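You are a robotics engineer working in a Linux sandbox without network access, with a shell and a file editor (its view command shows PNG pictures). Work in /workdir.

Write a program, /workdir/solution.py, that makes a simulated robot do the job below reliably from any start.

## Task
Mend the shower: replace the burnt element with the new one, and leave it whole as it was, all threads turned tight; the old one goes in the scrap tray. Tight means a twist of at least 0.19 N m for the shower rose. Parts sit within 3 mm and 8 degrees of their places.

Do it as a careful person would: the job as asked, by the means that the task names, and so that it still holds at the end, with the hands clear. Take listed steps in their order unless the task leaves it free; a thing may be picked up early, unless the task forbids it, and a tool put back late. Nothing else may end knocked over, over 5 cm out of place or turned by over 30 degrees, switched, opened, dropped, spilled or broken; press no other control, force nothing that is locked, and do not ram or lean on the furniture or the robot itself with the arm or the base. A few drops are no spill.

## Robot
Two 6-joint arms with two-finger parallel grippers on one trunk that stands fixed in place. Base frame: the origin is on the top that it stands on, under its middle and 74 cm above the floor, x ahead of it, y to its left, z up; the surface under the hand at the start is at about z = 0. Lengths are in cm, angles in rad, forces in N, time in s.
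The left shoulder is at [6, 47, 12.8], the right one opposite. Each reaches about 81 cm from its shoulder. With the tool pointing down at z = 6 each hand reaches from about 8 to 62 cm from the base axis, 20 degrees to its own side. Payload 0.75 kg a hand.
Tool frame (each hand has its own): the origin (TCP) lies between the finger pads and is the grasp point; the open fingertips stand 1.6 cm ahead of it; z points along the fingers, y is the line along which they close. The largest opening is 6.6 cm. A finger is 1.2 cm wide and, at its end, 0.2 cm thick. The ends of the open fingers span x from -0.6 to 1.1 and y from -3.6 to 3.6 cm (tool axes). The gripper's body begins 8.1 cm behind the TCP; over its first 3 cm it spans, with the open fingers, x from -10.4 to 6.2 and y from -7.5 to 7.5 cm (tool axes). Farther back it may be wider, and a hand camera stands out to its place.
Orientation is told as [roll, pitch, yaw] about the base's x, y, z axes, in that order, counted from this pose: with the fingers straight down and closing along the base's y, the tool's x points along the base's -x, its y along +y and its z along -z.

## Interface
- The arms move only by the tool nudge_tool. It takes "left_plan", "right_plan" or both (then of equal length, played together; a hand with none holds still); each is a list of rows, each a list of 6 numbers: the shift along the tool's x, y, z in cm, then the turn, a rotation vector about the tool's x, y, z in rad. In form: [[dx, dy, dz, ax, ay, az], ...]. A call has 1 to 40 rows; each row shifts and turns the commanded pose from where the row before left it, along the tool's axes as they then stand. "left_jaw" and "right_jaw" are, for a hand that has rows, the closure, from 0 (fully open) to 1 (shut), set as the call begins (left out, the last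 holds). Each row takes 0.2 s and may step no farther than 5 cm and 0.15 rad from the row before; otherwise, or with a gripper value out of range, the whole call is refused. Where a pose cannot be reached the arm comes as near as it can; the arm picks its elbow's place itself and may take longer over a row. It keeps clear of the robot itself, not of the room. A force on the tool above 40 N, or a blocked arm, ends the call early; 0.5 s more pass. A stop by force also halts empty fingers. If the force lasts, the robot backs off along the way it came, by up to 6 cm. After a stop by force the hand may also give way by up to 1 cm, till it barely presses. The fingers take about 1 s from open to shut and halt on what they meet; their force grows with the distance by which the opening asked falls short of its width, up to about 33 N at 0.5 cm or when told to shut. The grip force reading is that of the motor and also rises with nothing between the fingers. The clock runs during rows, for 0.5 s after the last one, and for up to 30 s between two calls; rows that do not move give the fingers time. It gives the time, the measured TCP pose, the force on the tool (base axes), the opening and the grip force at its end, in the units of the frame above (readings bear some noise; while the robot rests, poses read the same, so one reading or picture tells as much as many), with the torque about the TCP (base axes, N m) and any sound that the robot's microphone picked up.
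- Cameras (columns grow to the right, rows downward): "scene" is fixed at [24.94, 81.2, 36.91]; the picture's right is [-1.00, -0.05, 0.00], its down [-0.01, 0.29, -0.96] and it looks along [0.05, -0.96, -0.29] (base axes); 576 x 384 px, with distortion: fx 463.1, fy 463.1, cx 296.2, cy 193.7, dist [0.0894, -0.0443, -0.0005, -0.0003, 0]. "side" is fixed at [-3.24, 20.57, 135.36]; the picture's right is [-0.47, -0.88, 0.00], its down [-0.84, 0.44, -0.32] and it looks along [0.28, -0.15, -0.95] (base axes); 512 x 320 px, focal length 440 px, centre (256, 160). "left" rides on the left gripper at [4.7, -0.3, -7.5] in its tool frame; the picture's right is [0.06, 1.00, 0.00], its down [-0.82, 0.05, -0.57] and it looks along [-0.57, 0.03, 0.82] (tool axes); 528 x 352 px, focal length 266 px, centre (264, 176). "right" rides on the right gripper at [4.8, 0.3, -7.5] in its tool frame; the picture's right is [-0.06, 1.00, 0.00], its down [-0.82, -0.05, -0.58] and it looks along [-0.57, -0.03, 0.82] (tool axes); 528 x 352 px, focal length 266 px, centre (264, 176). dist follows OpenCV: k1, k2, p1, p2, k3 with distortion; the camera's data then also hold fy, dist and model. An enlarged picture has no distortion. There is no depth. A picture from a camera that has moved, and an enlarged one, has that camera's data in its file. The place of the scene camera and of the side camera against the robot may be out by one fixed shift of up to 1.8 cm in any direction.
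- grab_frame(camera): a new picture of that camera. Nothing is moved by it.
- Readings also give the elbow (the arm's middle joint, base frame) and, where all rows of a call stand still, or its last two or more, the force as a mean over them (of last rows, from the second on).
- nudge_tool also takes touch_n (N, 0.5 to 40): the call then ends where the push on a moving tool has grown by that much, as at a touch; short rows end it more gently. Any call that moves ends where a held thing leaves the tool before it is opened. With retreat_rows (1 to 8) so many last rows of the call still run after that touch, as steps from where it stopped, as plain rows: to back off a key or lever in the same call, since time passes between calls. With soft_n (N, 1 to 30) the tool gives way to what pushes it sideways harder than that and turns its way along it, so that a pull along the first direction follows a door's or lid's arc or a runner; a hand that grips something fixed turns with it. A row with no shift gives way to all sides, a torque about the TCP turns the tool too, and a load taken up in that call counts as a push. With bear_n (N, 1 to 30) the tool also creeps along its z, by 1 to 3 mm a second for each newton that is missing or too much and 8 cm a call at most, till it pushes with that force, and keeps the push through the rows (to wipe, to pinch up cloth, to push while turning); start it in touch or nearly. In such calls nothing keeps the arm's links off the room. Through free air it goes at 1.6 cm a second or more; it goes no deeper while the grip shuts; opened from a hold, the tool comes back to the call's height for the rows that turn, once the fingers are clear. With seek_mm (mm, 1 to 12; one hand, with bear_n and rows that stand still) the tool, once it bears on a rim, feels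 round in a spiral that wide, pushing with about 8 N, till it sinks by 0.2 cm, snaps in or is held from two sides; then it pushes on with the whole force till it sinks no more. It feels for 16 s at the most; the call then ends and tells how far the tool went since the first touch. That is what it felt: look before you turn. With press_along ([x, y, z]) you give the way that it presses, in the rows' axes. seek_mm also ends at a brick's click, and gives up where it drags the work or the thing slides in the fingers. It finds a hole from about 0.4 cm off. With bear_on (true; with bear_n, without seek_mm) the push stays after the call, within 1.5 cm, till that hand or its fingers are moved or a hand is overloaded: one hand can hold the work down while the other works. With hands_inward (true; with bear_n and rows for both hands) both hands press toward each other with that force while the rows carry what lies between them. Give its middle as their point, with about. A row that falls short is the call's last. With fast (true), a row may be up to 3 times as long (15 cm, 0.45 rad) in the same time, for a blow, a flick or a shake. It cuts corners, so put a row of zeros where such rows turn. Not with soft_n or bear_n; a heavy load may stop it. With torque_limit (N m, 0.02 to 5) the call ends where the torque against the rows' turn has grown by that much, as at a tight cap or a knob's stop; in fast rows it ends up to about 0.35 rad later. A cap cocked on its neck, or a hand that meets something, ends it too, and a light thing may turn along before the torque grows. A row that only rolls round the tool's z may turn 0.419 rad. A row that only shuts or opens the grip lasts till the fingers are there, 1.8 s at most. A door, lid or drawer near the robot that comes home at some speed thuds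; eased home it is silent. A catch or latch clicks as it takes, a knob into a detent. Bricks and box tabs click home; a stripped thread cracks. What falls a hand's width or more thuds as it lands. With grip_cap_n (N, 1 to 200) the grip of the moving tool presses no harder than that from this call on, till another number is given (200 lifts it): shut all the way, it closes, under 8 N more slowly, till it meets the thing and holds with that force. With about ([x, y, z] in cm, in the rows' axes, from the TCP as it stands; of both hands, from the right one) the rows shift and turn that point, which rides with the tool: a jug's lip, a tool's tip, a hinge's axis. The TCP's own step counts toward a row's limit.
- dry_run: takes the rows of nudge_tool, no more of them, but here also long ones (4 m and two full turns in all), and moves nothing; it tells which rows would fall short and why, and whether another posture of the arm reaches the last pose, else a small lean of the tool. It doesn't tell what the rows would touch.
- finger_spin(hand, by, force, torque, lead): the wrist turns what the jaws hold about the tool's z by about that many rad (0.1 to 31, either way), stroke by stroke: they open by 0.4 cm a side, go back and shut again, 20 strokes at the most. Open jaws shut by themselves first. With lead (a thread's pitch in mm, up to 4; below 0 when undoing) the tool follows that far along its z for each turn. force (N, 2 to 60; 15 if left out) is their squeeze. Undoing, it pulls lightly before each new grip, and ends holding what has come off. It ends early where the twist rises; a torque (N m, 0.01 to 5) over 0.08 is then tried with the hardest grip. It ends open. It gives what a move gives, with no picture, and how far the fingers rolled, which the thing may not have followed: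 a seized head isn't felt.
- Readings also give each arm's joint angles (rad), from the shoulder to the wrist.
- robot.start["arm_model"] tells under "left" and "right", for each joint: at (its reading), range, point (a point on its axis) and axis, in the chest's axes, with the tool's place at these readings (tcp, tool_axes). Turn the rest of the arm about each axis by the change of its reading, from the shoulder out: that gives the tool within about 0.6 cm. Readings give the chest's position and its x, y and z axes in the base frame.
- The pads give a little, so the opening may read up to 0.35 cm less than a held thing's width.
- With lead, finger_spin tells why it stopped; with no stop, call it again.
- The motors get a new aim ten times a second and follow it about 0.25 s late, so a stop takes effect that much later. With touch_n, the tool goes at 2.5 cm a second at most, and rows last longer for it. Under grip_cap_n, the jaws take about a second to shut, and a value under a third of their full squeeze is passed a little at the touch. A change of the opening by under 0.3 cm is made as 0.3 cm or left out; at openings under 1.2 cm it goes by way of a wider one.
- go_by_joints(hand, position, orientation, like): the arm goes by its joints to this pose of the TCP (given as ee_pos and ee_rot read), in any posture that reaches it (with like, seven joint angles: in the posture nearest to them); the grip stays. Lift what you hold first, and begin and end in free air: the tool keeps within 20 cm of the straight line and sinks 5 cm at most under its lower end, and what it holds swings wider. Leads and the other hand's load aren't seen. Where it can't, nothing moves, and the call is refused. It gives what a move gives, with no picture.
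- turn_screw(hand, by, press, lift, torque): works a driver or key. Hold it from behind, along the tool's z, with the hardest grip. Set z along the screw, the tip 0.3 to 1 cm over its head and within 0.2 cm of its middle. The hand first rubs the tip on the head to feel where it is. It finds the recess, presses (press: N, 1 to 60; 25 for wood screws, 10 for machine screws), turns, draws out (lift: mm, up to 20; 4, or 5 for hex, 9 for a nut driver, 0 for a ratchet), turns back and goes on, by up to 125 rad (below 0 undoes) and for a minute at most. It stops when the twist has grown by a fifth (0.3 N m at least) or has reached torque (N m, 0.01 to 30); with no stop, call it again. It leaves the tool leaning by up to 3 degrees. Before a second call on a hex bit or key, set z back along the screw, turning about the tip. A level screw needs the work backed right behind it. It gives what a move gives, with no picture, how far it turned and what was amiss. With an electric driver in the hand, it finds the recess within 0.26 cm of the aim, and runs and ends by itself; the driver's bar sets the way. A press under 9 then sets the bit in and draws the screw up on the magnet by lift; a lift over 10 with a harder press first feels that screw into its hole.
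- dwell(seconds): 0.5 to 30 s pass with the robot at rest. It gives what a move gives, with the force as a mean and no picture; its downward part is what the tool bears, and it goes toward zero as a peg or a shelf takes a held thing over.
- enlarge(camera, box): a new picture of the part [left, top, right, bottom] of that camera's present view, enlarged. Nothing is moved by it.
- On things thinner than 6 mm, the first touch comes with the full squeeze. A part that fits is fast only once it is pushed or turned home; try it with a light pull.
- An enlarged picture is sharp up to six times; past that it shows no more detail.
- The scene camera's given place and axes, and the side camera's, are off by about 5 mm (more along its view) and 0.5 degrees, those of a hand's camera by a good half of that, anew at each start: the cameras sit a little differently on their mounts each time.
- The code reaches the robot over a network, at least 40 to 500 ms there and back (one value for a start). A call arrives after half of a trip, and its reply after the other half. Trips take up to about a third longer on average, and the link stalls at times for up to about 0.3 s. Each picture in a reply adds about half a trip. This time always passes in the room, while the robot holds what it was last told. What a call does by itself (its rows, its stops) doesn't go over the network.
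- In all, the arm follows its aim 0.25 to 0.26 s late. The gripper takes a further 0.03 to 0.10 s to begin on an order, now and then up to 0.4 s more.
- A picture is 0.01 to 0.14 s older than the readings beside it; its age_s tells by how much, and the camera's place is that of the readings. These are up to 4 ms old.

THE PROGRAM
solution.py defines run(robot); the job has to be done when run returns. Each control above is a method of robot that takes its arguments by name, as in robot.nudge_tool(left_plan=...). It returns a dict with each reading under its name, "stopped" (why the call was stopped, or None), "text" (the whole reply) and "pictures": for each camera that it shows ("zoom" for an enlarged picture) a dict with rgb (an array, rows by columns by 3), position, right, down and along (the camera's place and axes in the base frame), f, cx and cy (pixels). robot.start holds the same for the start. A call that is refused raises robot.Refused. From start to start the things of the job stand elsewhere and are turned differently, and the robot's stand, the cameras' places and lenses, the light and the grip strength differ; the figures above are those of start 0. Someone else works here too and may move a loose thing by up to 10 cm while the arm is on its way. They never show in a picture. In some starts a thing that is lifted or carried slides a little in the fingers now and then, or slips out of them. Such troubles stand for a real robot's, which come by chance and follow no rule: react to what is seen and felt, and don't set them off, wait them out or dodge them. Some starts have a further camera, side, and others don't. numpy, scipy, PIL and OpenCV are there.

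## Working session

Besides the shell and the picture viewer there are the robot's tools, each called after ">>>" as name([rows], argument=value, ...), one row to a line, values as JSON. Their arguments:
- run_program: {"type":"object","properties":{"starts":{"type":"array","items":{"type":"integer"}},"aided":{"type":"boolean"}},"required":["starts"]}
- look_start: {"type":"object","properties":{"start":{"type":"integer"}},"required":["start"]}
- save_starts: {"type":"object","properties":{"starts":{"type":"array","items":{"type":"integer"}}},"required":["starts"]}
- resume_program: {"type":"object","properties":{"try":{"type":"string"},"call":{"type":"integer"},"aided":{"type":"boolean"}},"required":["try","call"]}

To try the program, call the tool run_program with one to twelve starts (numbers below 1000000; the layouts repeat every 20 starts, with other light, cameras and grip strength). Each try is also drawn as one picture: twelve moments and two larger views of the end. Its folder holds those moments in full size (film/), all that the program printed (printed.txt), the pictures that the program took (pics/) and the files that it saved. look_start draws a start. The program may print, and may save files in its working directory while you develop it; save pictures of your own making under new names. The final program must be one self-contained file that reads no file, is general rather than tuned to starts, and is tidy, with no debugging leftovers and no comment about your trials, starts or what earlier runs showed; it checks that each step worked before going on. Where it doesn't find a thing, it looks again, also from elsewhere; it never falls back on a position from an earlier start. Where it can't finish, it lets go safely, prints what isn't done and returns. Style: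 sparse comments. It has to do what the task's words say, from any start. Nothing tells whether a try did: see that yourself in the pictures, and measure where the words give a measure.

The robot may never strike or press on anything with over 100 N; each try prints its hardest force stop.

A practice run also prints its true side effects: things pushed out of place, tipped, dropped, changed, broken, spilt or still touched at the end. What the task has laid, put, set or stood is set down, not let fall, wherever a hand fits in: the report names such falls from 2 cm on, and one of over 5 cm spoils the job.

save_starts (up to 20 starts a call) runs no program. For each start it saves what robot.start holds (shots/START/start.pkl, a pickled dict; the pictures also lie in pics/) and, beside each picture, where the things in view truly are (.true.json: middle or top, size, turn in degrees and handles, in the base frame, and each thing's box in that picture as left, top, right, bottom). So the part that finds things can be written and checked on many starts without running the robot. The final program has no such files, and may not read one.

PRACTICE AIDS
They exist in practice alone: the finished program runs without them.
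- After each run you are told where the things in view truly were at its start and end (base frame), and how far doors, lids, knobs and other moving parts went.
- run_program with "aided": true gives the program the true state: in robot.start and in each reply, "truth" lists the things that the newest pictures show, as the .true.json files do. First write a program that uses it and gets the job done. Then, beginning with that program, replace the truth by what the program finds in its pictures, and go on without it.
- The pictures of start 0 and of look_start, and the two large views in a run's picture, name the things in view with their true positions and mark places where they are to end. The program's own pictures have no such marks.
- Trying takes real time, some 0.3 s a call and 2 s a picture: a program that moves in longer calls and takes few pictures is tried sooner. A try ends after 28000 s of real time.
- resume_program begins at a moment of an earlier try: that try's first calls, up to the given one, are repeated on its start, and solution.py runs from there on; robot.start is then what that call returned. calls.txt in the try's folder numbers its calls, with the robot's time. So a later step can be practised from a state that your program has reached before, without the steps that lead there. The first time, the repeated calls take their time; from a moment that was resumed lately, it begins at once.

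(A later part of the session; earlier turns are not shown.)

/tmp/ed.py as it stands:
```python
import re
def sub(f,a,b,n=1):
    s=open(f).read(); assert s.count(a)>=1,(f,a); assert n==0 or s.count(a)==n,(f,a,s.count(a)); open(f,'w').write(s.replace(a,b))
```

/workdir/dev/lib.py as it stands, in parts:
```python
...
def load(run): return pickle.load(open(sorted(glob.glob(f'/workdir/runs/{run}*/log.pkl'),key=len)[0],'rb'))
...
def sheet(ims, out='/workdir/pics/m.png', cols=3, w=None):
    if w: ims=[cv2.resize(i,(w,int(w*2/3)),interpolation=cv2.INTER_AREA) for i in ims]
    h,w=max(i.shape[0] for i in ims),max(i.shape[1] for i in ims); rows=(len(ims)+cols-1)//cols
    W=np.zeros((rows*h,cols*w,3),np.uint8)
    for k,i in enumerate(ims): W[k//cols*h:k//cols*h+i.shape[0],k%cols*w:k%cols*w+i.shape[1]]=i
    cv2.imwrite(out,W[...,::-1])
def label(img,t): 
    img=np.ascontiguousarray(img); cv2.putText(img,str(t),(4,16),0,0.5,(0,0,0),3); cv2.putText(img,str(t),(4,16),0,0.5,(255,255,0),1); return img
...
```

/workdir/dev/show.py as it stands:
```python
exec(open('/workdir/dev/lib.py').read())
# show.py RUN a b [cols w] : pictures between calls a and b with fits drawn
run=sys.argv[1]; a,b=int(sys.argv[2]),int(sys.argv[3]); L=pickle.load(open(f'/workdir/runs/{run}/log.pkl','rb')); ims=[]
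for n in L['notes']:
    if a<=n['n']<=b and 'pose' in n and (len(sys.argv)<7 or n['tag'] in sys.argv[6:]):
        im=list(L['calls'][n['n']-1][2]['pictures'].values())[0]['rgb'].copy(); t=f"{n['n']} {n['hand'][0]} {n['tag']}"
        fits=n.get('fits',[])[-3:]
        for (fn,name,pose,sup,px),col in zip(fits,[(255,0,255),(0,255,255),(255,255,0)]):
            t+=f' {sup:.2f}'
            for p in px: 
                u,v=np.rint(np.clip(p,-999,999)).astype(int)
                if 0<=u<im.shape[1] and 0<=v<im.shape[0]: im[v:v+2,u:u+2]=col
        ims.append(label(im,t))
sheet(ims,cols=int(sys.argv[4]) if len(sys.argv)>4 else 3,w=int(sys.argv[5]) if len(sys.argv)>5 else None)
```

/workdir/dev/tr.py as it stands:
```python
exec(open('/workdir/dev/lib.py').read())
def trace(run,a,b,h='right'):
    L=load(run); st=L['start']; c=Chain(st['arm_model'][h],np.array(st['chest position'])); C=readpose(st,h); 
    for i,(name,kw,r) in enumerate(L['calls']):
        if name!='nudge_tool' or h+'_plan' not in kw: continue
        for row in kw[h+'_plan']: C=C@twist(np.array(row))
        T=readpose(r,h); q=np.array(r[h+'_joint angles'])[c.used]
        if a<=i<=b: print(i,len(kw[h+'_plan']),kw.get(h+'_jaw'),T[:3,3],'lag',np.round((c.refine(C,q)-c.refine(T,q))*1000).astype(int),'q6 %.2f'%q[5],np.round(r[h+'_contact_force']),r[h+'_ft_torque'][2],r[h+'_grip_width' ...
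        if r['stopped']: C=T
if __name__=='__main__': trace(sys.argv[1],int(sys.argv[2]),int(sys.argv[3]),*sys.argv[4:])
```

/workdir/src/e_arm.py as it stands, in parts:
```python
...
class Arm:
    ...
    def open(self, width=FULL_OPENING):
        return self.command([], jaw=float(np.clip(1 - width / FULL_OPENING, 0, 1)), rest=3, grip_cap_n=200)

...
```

```bash
cd /workdir && for s in 35 49 106 108; do echo == $s; grep -E "spot (rose|cup)" runs/030_start$s/trace.txt | head -8| cut -c1-130; done; python dev/show.py 030_start35 345 357 3 520 spot
```

```text
== 35
287 spot cup sup 0.98 n 103 at [ 40.78 -32.15   0.04] off [ 0.145  0.048 -0.045 -0.005  0.003 -0.001]
347 spot rose sup 0.56 n 86 at [ 21.64 -30.2   -0.45] off [ 0.044 -0.036 -0.287 -0.014  0.009 -0.001]
349 spot rose sup 0.77 n 117 at [ 21.51 -30.24  -0.09] off [-0.066 -0.059 -0.095 -0.001 -0.003  0.   ]
349 spot rose sup 0.40 n 90 at [ 17.79 -31.77   5.14] off 
352 spot rose sup 0.57 n 90 at [ 21.62 -30.24  -0.37] off [ 0.102 -0.002 -0.273 -0.008  0.009 -0.004]
354 spot rose sup 0.82 n 116 at [ 21.52 -30.24  -0.08] off [ 0.012 -0.004 -0.083 -0.001 -0.001  0.   ]
354 spot rose sup 0.35 n 89 at [ 20.08 -33.91   5.16] off 
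357 spot rose sup 0.57 n 88 at [ 21.57 -30.22  -0.27] off [ 0.055  0.02  -0.184 -0.006  0.004 -0.007]
== 49
281 spot cup sup 0.99 n 96 at [ 17.85 -28.4   -0.01] off [ 0.014  0.04  -0.082 -0.006  0.008  0.003]
338 spot rose sup 0.07 n 90 at [ 40.04 -32.62   0.28] off [ 1.464 -0.23   0.452  0.003 -0.    -0.   ]
340 spot rose sup 0.12 n 112 at [ 42.58 -32.73   1.06] off [ 4.033 -0.337  1.055 -0.002 -0.001  0.018]
340 spot rose sup 0.42 n 81 at [ 41.92 -36.49   7.19] off 
342 spot rose sup 0.23 n 115 at [ 40.25 -33.31   0.87] off [ 1.704 -0.916  0.873 -0.    -0.002  0.   ]
342 spot rose sup 0.42 n 38 at [ 39.08 -30.7    7.31] off 
361 spot rose sup 0.18 n 117 at [34.67  2.73  0.08] off [ 0.189  0.287  0.078  0.002 -0.002 -0.004]
361 spot rose sup 0.45 n 95 at [39.07  2.29  7.01] off 
== 106
277 spot cup sup 0.19 n 100 at [ 20.58 -29.52   0.38] off [-0.967  0.937  0.427 -0.007  0.004  0.   ]
279 spot cup sup 0.92 n 101 at [ 16.01 -29.48  -0.28] off [-5.523  1.005 -0.281 -0.001  0.    -0.   ]
279 spot cup sup 0.36 n 78 at [ 14.48 -27.03   2.12] off 
282 spot cup sup 0.98 n 104 at [ 16.09 -29.45  -0.16] off [ 0.079  0.027  0.126 -0.001 -0.002  0.001]
333 spot rose sup 0.83 n 88 at [ 34.92 -36.39  -0.19] off [ 0.119 -0.129 -0.031  0.001  0.003  0.   ]
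== 108
281 spot cup sup 1.00 n 102 at [ 23.49 -32.16  -0.09] off [ 0.054  0.075 -0.115 -0.007  0.007  0.   ]
336 spot rose sup 0.84 n 85 at [ 36.74 -36.46  -0.13] off [ 0.034 -0.073 -0.052  0.002  0.006  0.   ]
356 spot rose sup 0.28 n 99 at [ 36.9  -36.18  -0.55] off [-1.753 -5.847 -0.553  0.001  0.005 -0.002]
356 spot rose sup 0.39 n 74 at [ 40.73 -29.36   6.56] off 
358 spot rose sup 0.19 n 120 at [ 42.04 -27.07   1.49] off [ 3.387  3.27   1.494  0.003  0.002 -0.028]
358 spot rose sup 0.45 n 33 at [ 38.92 -28.56   7.2 ] off 
378 spot rose sup 0.90 n 115 at [ 36.86 -38.47  -0.1 ] off [-0.181  0.412 -0.096  0.001  0.001 -0.   ]
378 spot rose sup 0.29 n 90 at [ 33.01 -37.93   4.97] off 
```

View /workdir/pics/m.png

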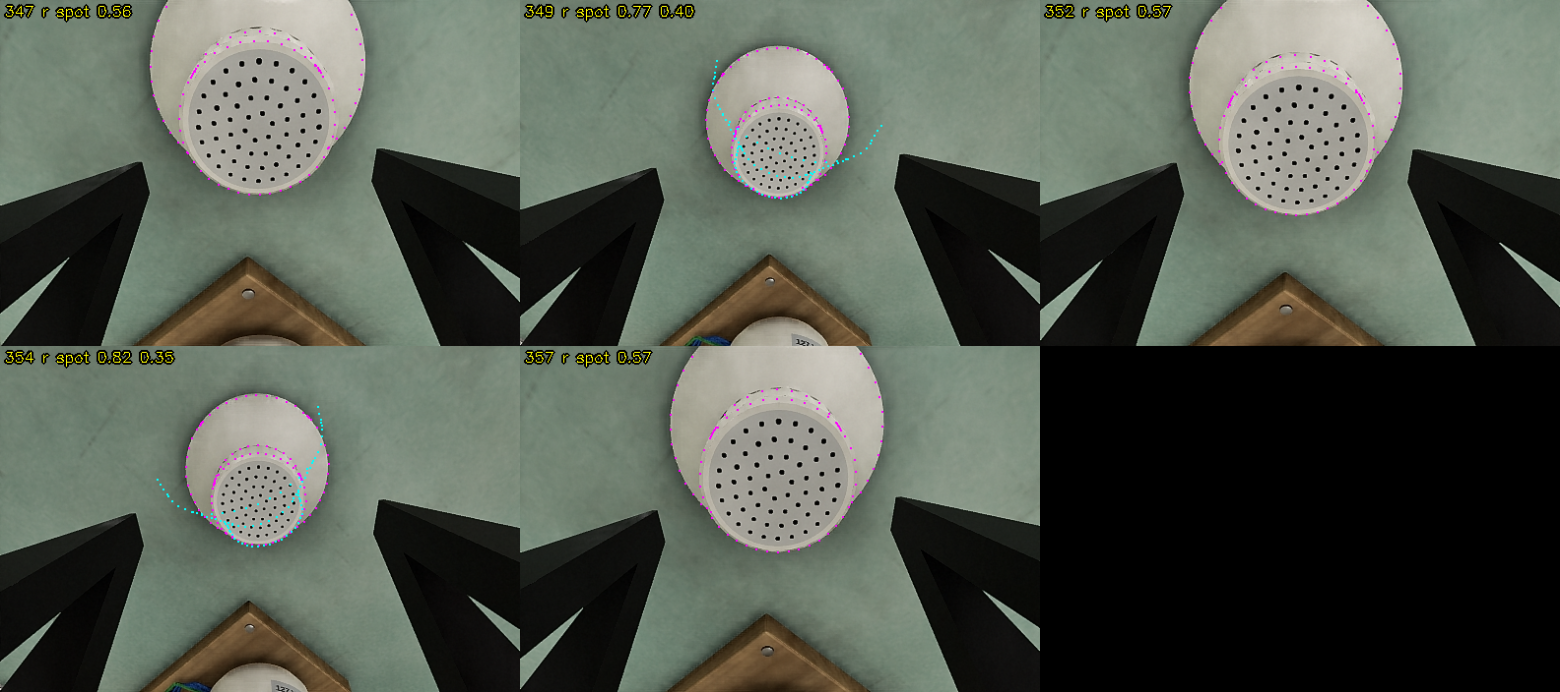

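```bash
cd /workdir && awk '$1>=333 && $1<=400' runs/030_start108/trace.txt | cut -c1-150 | head -40; python dev/tr.py 030_start108 338 358 | cut -c1-200; python dev/tr.py 030_start110 234 241 left | cut -c1-130; cat > /tmp/d1.py <<'E'
exec(open('/workdir/dev/lib.py').read())
import subprocess
ims=[]
for run,ns in (('030_start110',(223,225,279,341,344,236)),('030_start108',(336,356,378))):
    L=load(run)
    for n in L['notes']:
        if n['n'] in ns and 'pose' in n:
            im=list(L['calls'][n['n']-1][2]['pictures'].values())[0]['rgb'].copy()
            for f in n.get('fits',[])[:1]:
                for p in f[4]:
                    u,v=np.rint(np.clip(p,-999,999)).astype(int)
                    if 0<=u<im.shape[1] and 0<=v<im.shape[0]: im[v:v+2,u:u+2]=(255,0,255)
            ims.append(label(im,f"{run} {n['n']}"))
sheet(ims,cols=3,w=520)
E
python /tmp/d1.py
```

```text
334 > put_rose_back
334 > stand_up rose
334 > take right rose 
336 spot rose sup 0.84 n 85 at [ 36.74 -36.46  -0.13] off [ 0.034 -0.073 -0.052  0.002  0.006  0.   ]
346 > check_grip right
347 check_grip rose sup 0.76 n 68 at [ 36.8  -36.51   2.79] off [ 0.056  0.013  0.038 -0.001 -0.001  0.   ]
347 < check_grip 1.0 [-0.06  -0.003  6.763 -2.91  -1.182 -0.   ]
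347 > start_thread right
348 !! right stopped in row 5 (right hand): the held thing left the tool; the commanded pose is now the measured one  [7.4 4.5 6.6] 0.0
348 > free_hands
348 > let_go right 
354 > regain rose
354 > find rose
354 > inspect rose  
356 spot rose sup 0.28 n 99 at [ 36.9  -36.18  -0.55] off [-1.753 -5.847 -0.553  0.001  0.005 -0.002]
356 spot rose sup 0.39 n 74 at [ 40.73 -29.36   6.56] off 
358 spot rose sup 0.19 n 120 at [ 42.04 -27.07   1.49] off [ 3.387  3.27   1.494  0.003  0.002 -0.028]
358 spot rose sup 0.45 n 33 at [ 38.92 -28.56   7.2 ] off 
358 < inspect 0.0 
358 > sweep 
375 > inspect rose  
378 spot rose sup 0.90 n 115 at [ 36.86 -38.47  -0.1 ] off [-0.181  0.412 -0.096  0.001  0.001 -0.   ]
378 spot rose sup 0.29 n 90 at [ 33.01 -37.93   4.97] off 
379 < inspect 1.0 
379 > put_rose_back
379 > stand_up rose
379 > take right rose 
381 spot rose sup 0.88 n 86 at [ 36.81 -38.45  -0.15] off [-0.05   0.013 -0.054 -0.     0.001 -0.   ]
393 > check_grip right
394 check_grip rose sup 0.75 n 69 at [ 36.84 -38.45   2.95] off [-0.099 -0.036 -0.042 -0.003  0.005 -0.   ]
394 < check_grip 1.0 [ 0.13  -0.008  6.886  0.423 -3.111 -0.004]
394 > start_thread right
395 > check_grip right
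396 check_grip rose sup 0.77 n 69 at [ 36.44 -15.35  16.32] off [ 0.005  0.001  0.015  0.002 -0.     0.   ]
396 < check_grip 1.0 [ 0.125 -0.012  6.872  0.424 -3.112 -0.001]
338 3 None [ 37.   -36.31   8.91] lag [-3  8 12 -8 -6  4] q6 -0.01 [0. 1. 6.] -0.06 6.58  
339 3 None [ 37.08 -36.28   8.15] lag [-2  8 13 -7 -6  4] q6 -0.01 [2. 0. 6.] 0.01 6.58  
340 3 None [ 36.95 -36.32   7.44] lag [ 0 10 11 -5 -7  5] q6 -0.01 [ 2. -0.  7.] -0.04 6.58  
341 3 None [ 36.95 -36.32   6.68] lag [ 1  9 11 -4 -5  4] q6 -0.01 [ 3. -1.  7.] -0.02 6.58  
342 6 1.0 [ 36.95 -36.31   6.6 ] lag [ 0  8  9 -2 -2  7] q6 -0.01 [ 2.  2. 11.] 0.06 5.37  
343 4 None [ 36.82 -36.28   7.45] lag [  1 -23  -2  -9  -3  12] q6 -0.02 [ 3.  1. -8.] 0.04 5.37  
344 3 None [ 36.97 -36.31   8.53] lag [  2 -24  -4  -9   3  10] q6 -0.01 [  0.  -2. -11.] -0.03 5.37  
345 3 None [ 36.93 -36.3    9.53] lag [  1 -26  -5  -8   4   6] q6 -0.02 [  1.  -0. -10.] -0.09 5.37  
347 12 None [ 38.27 -30.41  20.27] lag [ 333  404 -612   -5  395    8] q6 -0.01 [7. 4. 7.] -0.04 0.0  stopped in row 5 (right hand): the held thing left the tool; the commanded pose is now the measure
348 3 1.0 [ 38.26 -30.43  20.25] lag [ 0 -1  0  0 -2  0] q6 -0.01 [7. 4. 5.] -0.02 0.0  
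349 4 None [ 37.95 -30.72  21.92] lag [  4  -9 -20   0   9  -2] q6 -0.01 [ 2.  0. -8.] -0.01 0.0  
350 3 None [ 37.84 -30.73  23.  ] lag [  7  12 -16  -2   6   1] q6 -0.01 [-9. -5. -8.] -0.02 0.0  
351 3 None [ 37.69 -30.67  23.88] lag [  5  15 -14  -1   5   0] q6 -0.01 [-12.  -6.  -9.] -0.02 0.0  
352 3 None [ 37.59 -30.72  24.61] lag [  0  12 -18   4  10  -6] q6 -0.01 [-10.  -6. -10.] 0.01 0.0  
353 3 0.0 [ 37.59 -30.71  24.62] lag [  0  13 -19   5  12  -7] q6 -0.01 [-1.  0. -2.] -0.03 6.6  
354 3 None [ 36.36 -31.46  20.21] lag [ 3 17 -3  1 10 -2] q6 -0.02 [1. 1. 4.] 0.02 6.6  
356 6 None [ 32.39 -29.35  19.36] lag [  6 -11   2   0  -1   3] q6 0.80 [10.  7.  4.] -0.02 6.6  
358 7 None [ 12.83 -21.82  24.22] lag [ -8 -14 -15  15   9 -17] q6 1.27 [ 1.  1. -9.] 0.03 6.6  
234 24 None [68.84 33.85 10.83] lag [  4   6  12 -21 -14   5] q6 0.03 [-23.   4.   4.] 0.18 6.55  
236 6 None [68.7  33.87 10.92] lag [-128  138 -211  255  134 -730] q6 0.01 [15. -4.  8.] 0.36 6.55  stopped in row 2 (left hand): 
237 6 None [68.57 34.24 10.96] lag [-117  135 -231  244  137 -661] q6 -0.07 [22. -4.  7.] 0.14 6.55  stopped in row 3 (left hand):
238 6 None [68.91 35.37 11.59] lag [ -78  114 -171  175   87 -410] q6 -0.31 [-19.   6.   1.] 0.05 6.55  stopped in row 3 (left han
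239 20 None [68.77 34.89 14.18] lag [  157   958 -3256  1872  1940  1907] q6 -0.25 [-23.   3.  -6.] 0.02 6.55  stopped in row 3 (l
240 17 None [18.14 31.9  22.31] lag [-15   5 -19  18  29 -16] q6 0.05 [10. -8.  6.] -0.03 6.55  
```

View /workdir/pics/m.png

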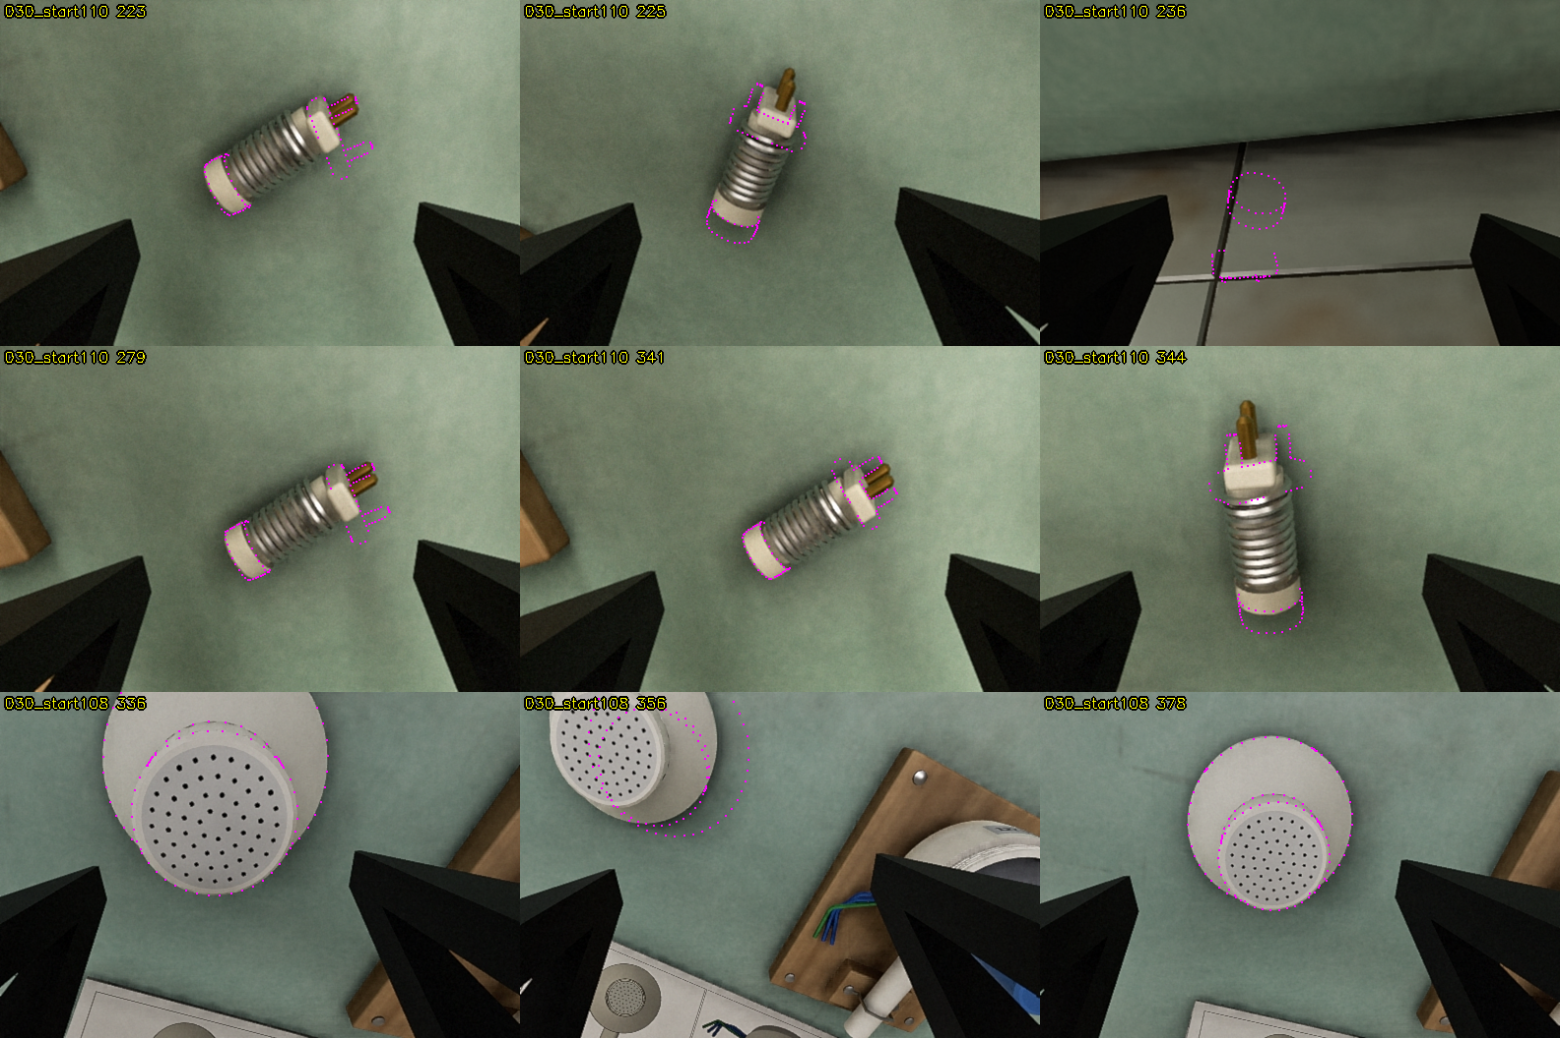

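```bash
cd /workdir && ls && wc -l src/*.py && ls /tmp/ed.py
```

```text
__pycache__
build.sh
dev
keep
pics
runs
shots
solution.py
src
start0
  115 src/a_geom.py
  271 src/b_view.py
  138 src/c_shapes.py
   71 src/d_chain.py
   79 src/d_room.py
  322 src/e_arm.py
   61 src/f_things.py
  238 src/g_bench.py
  540 src/h_job.py
 1835 total
/tmp/ed.py
```

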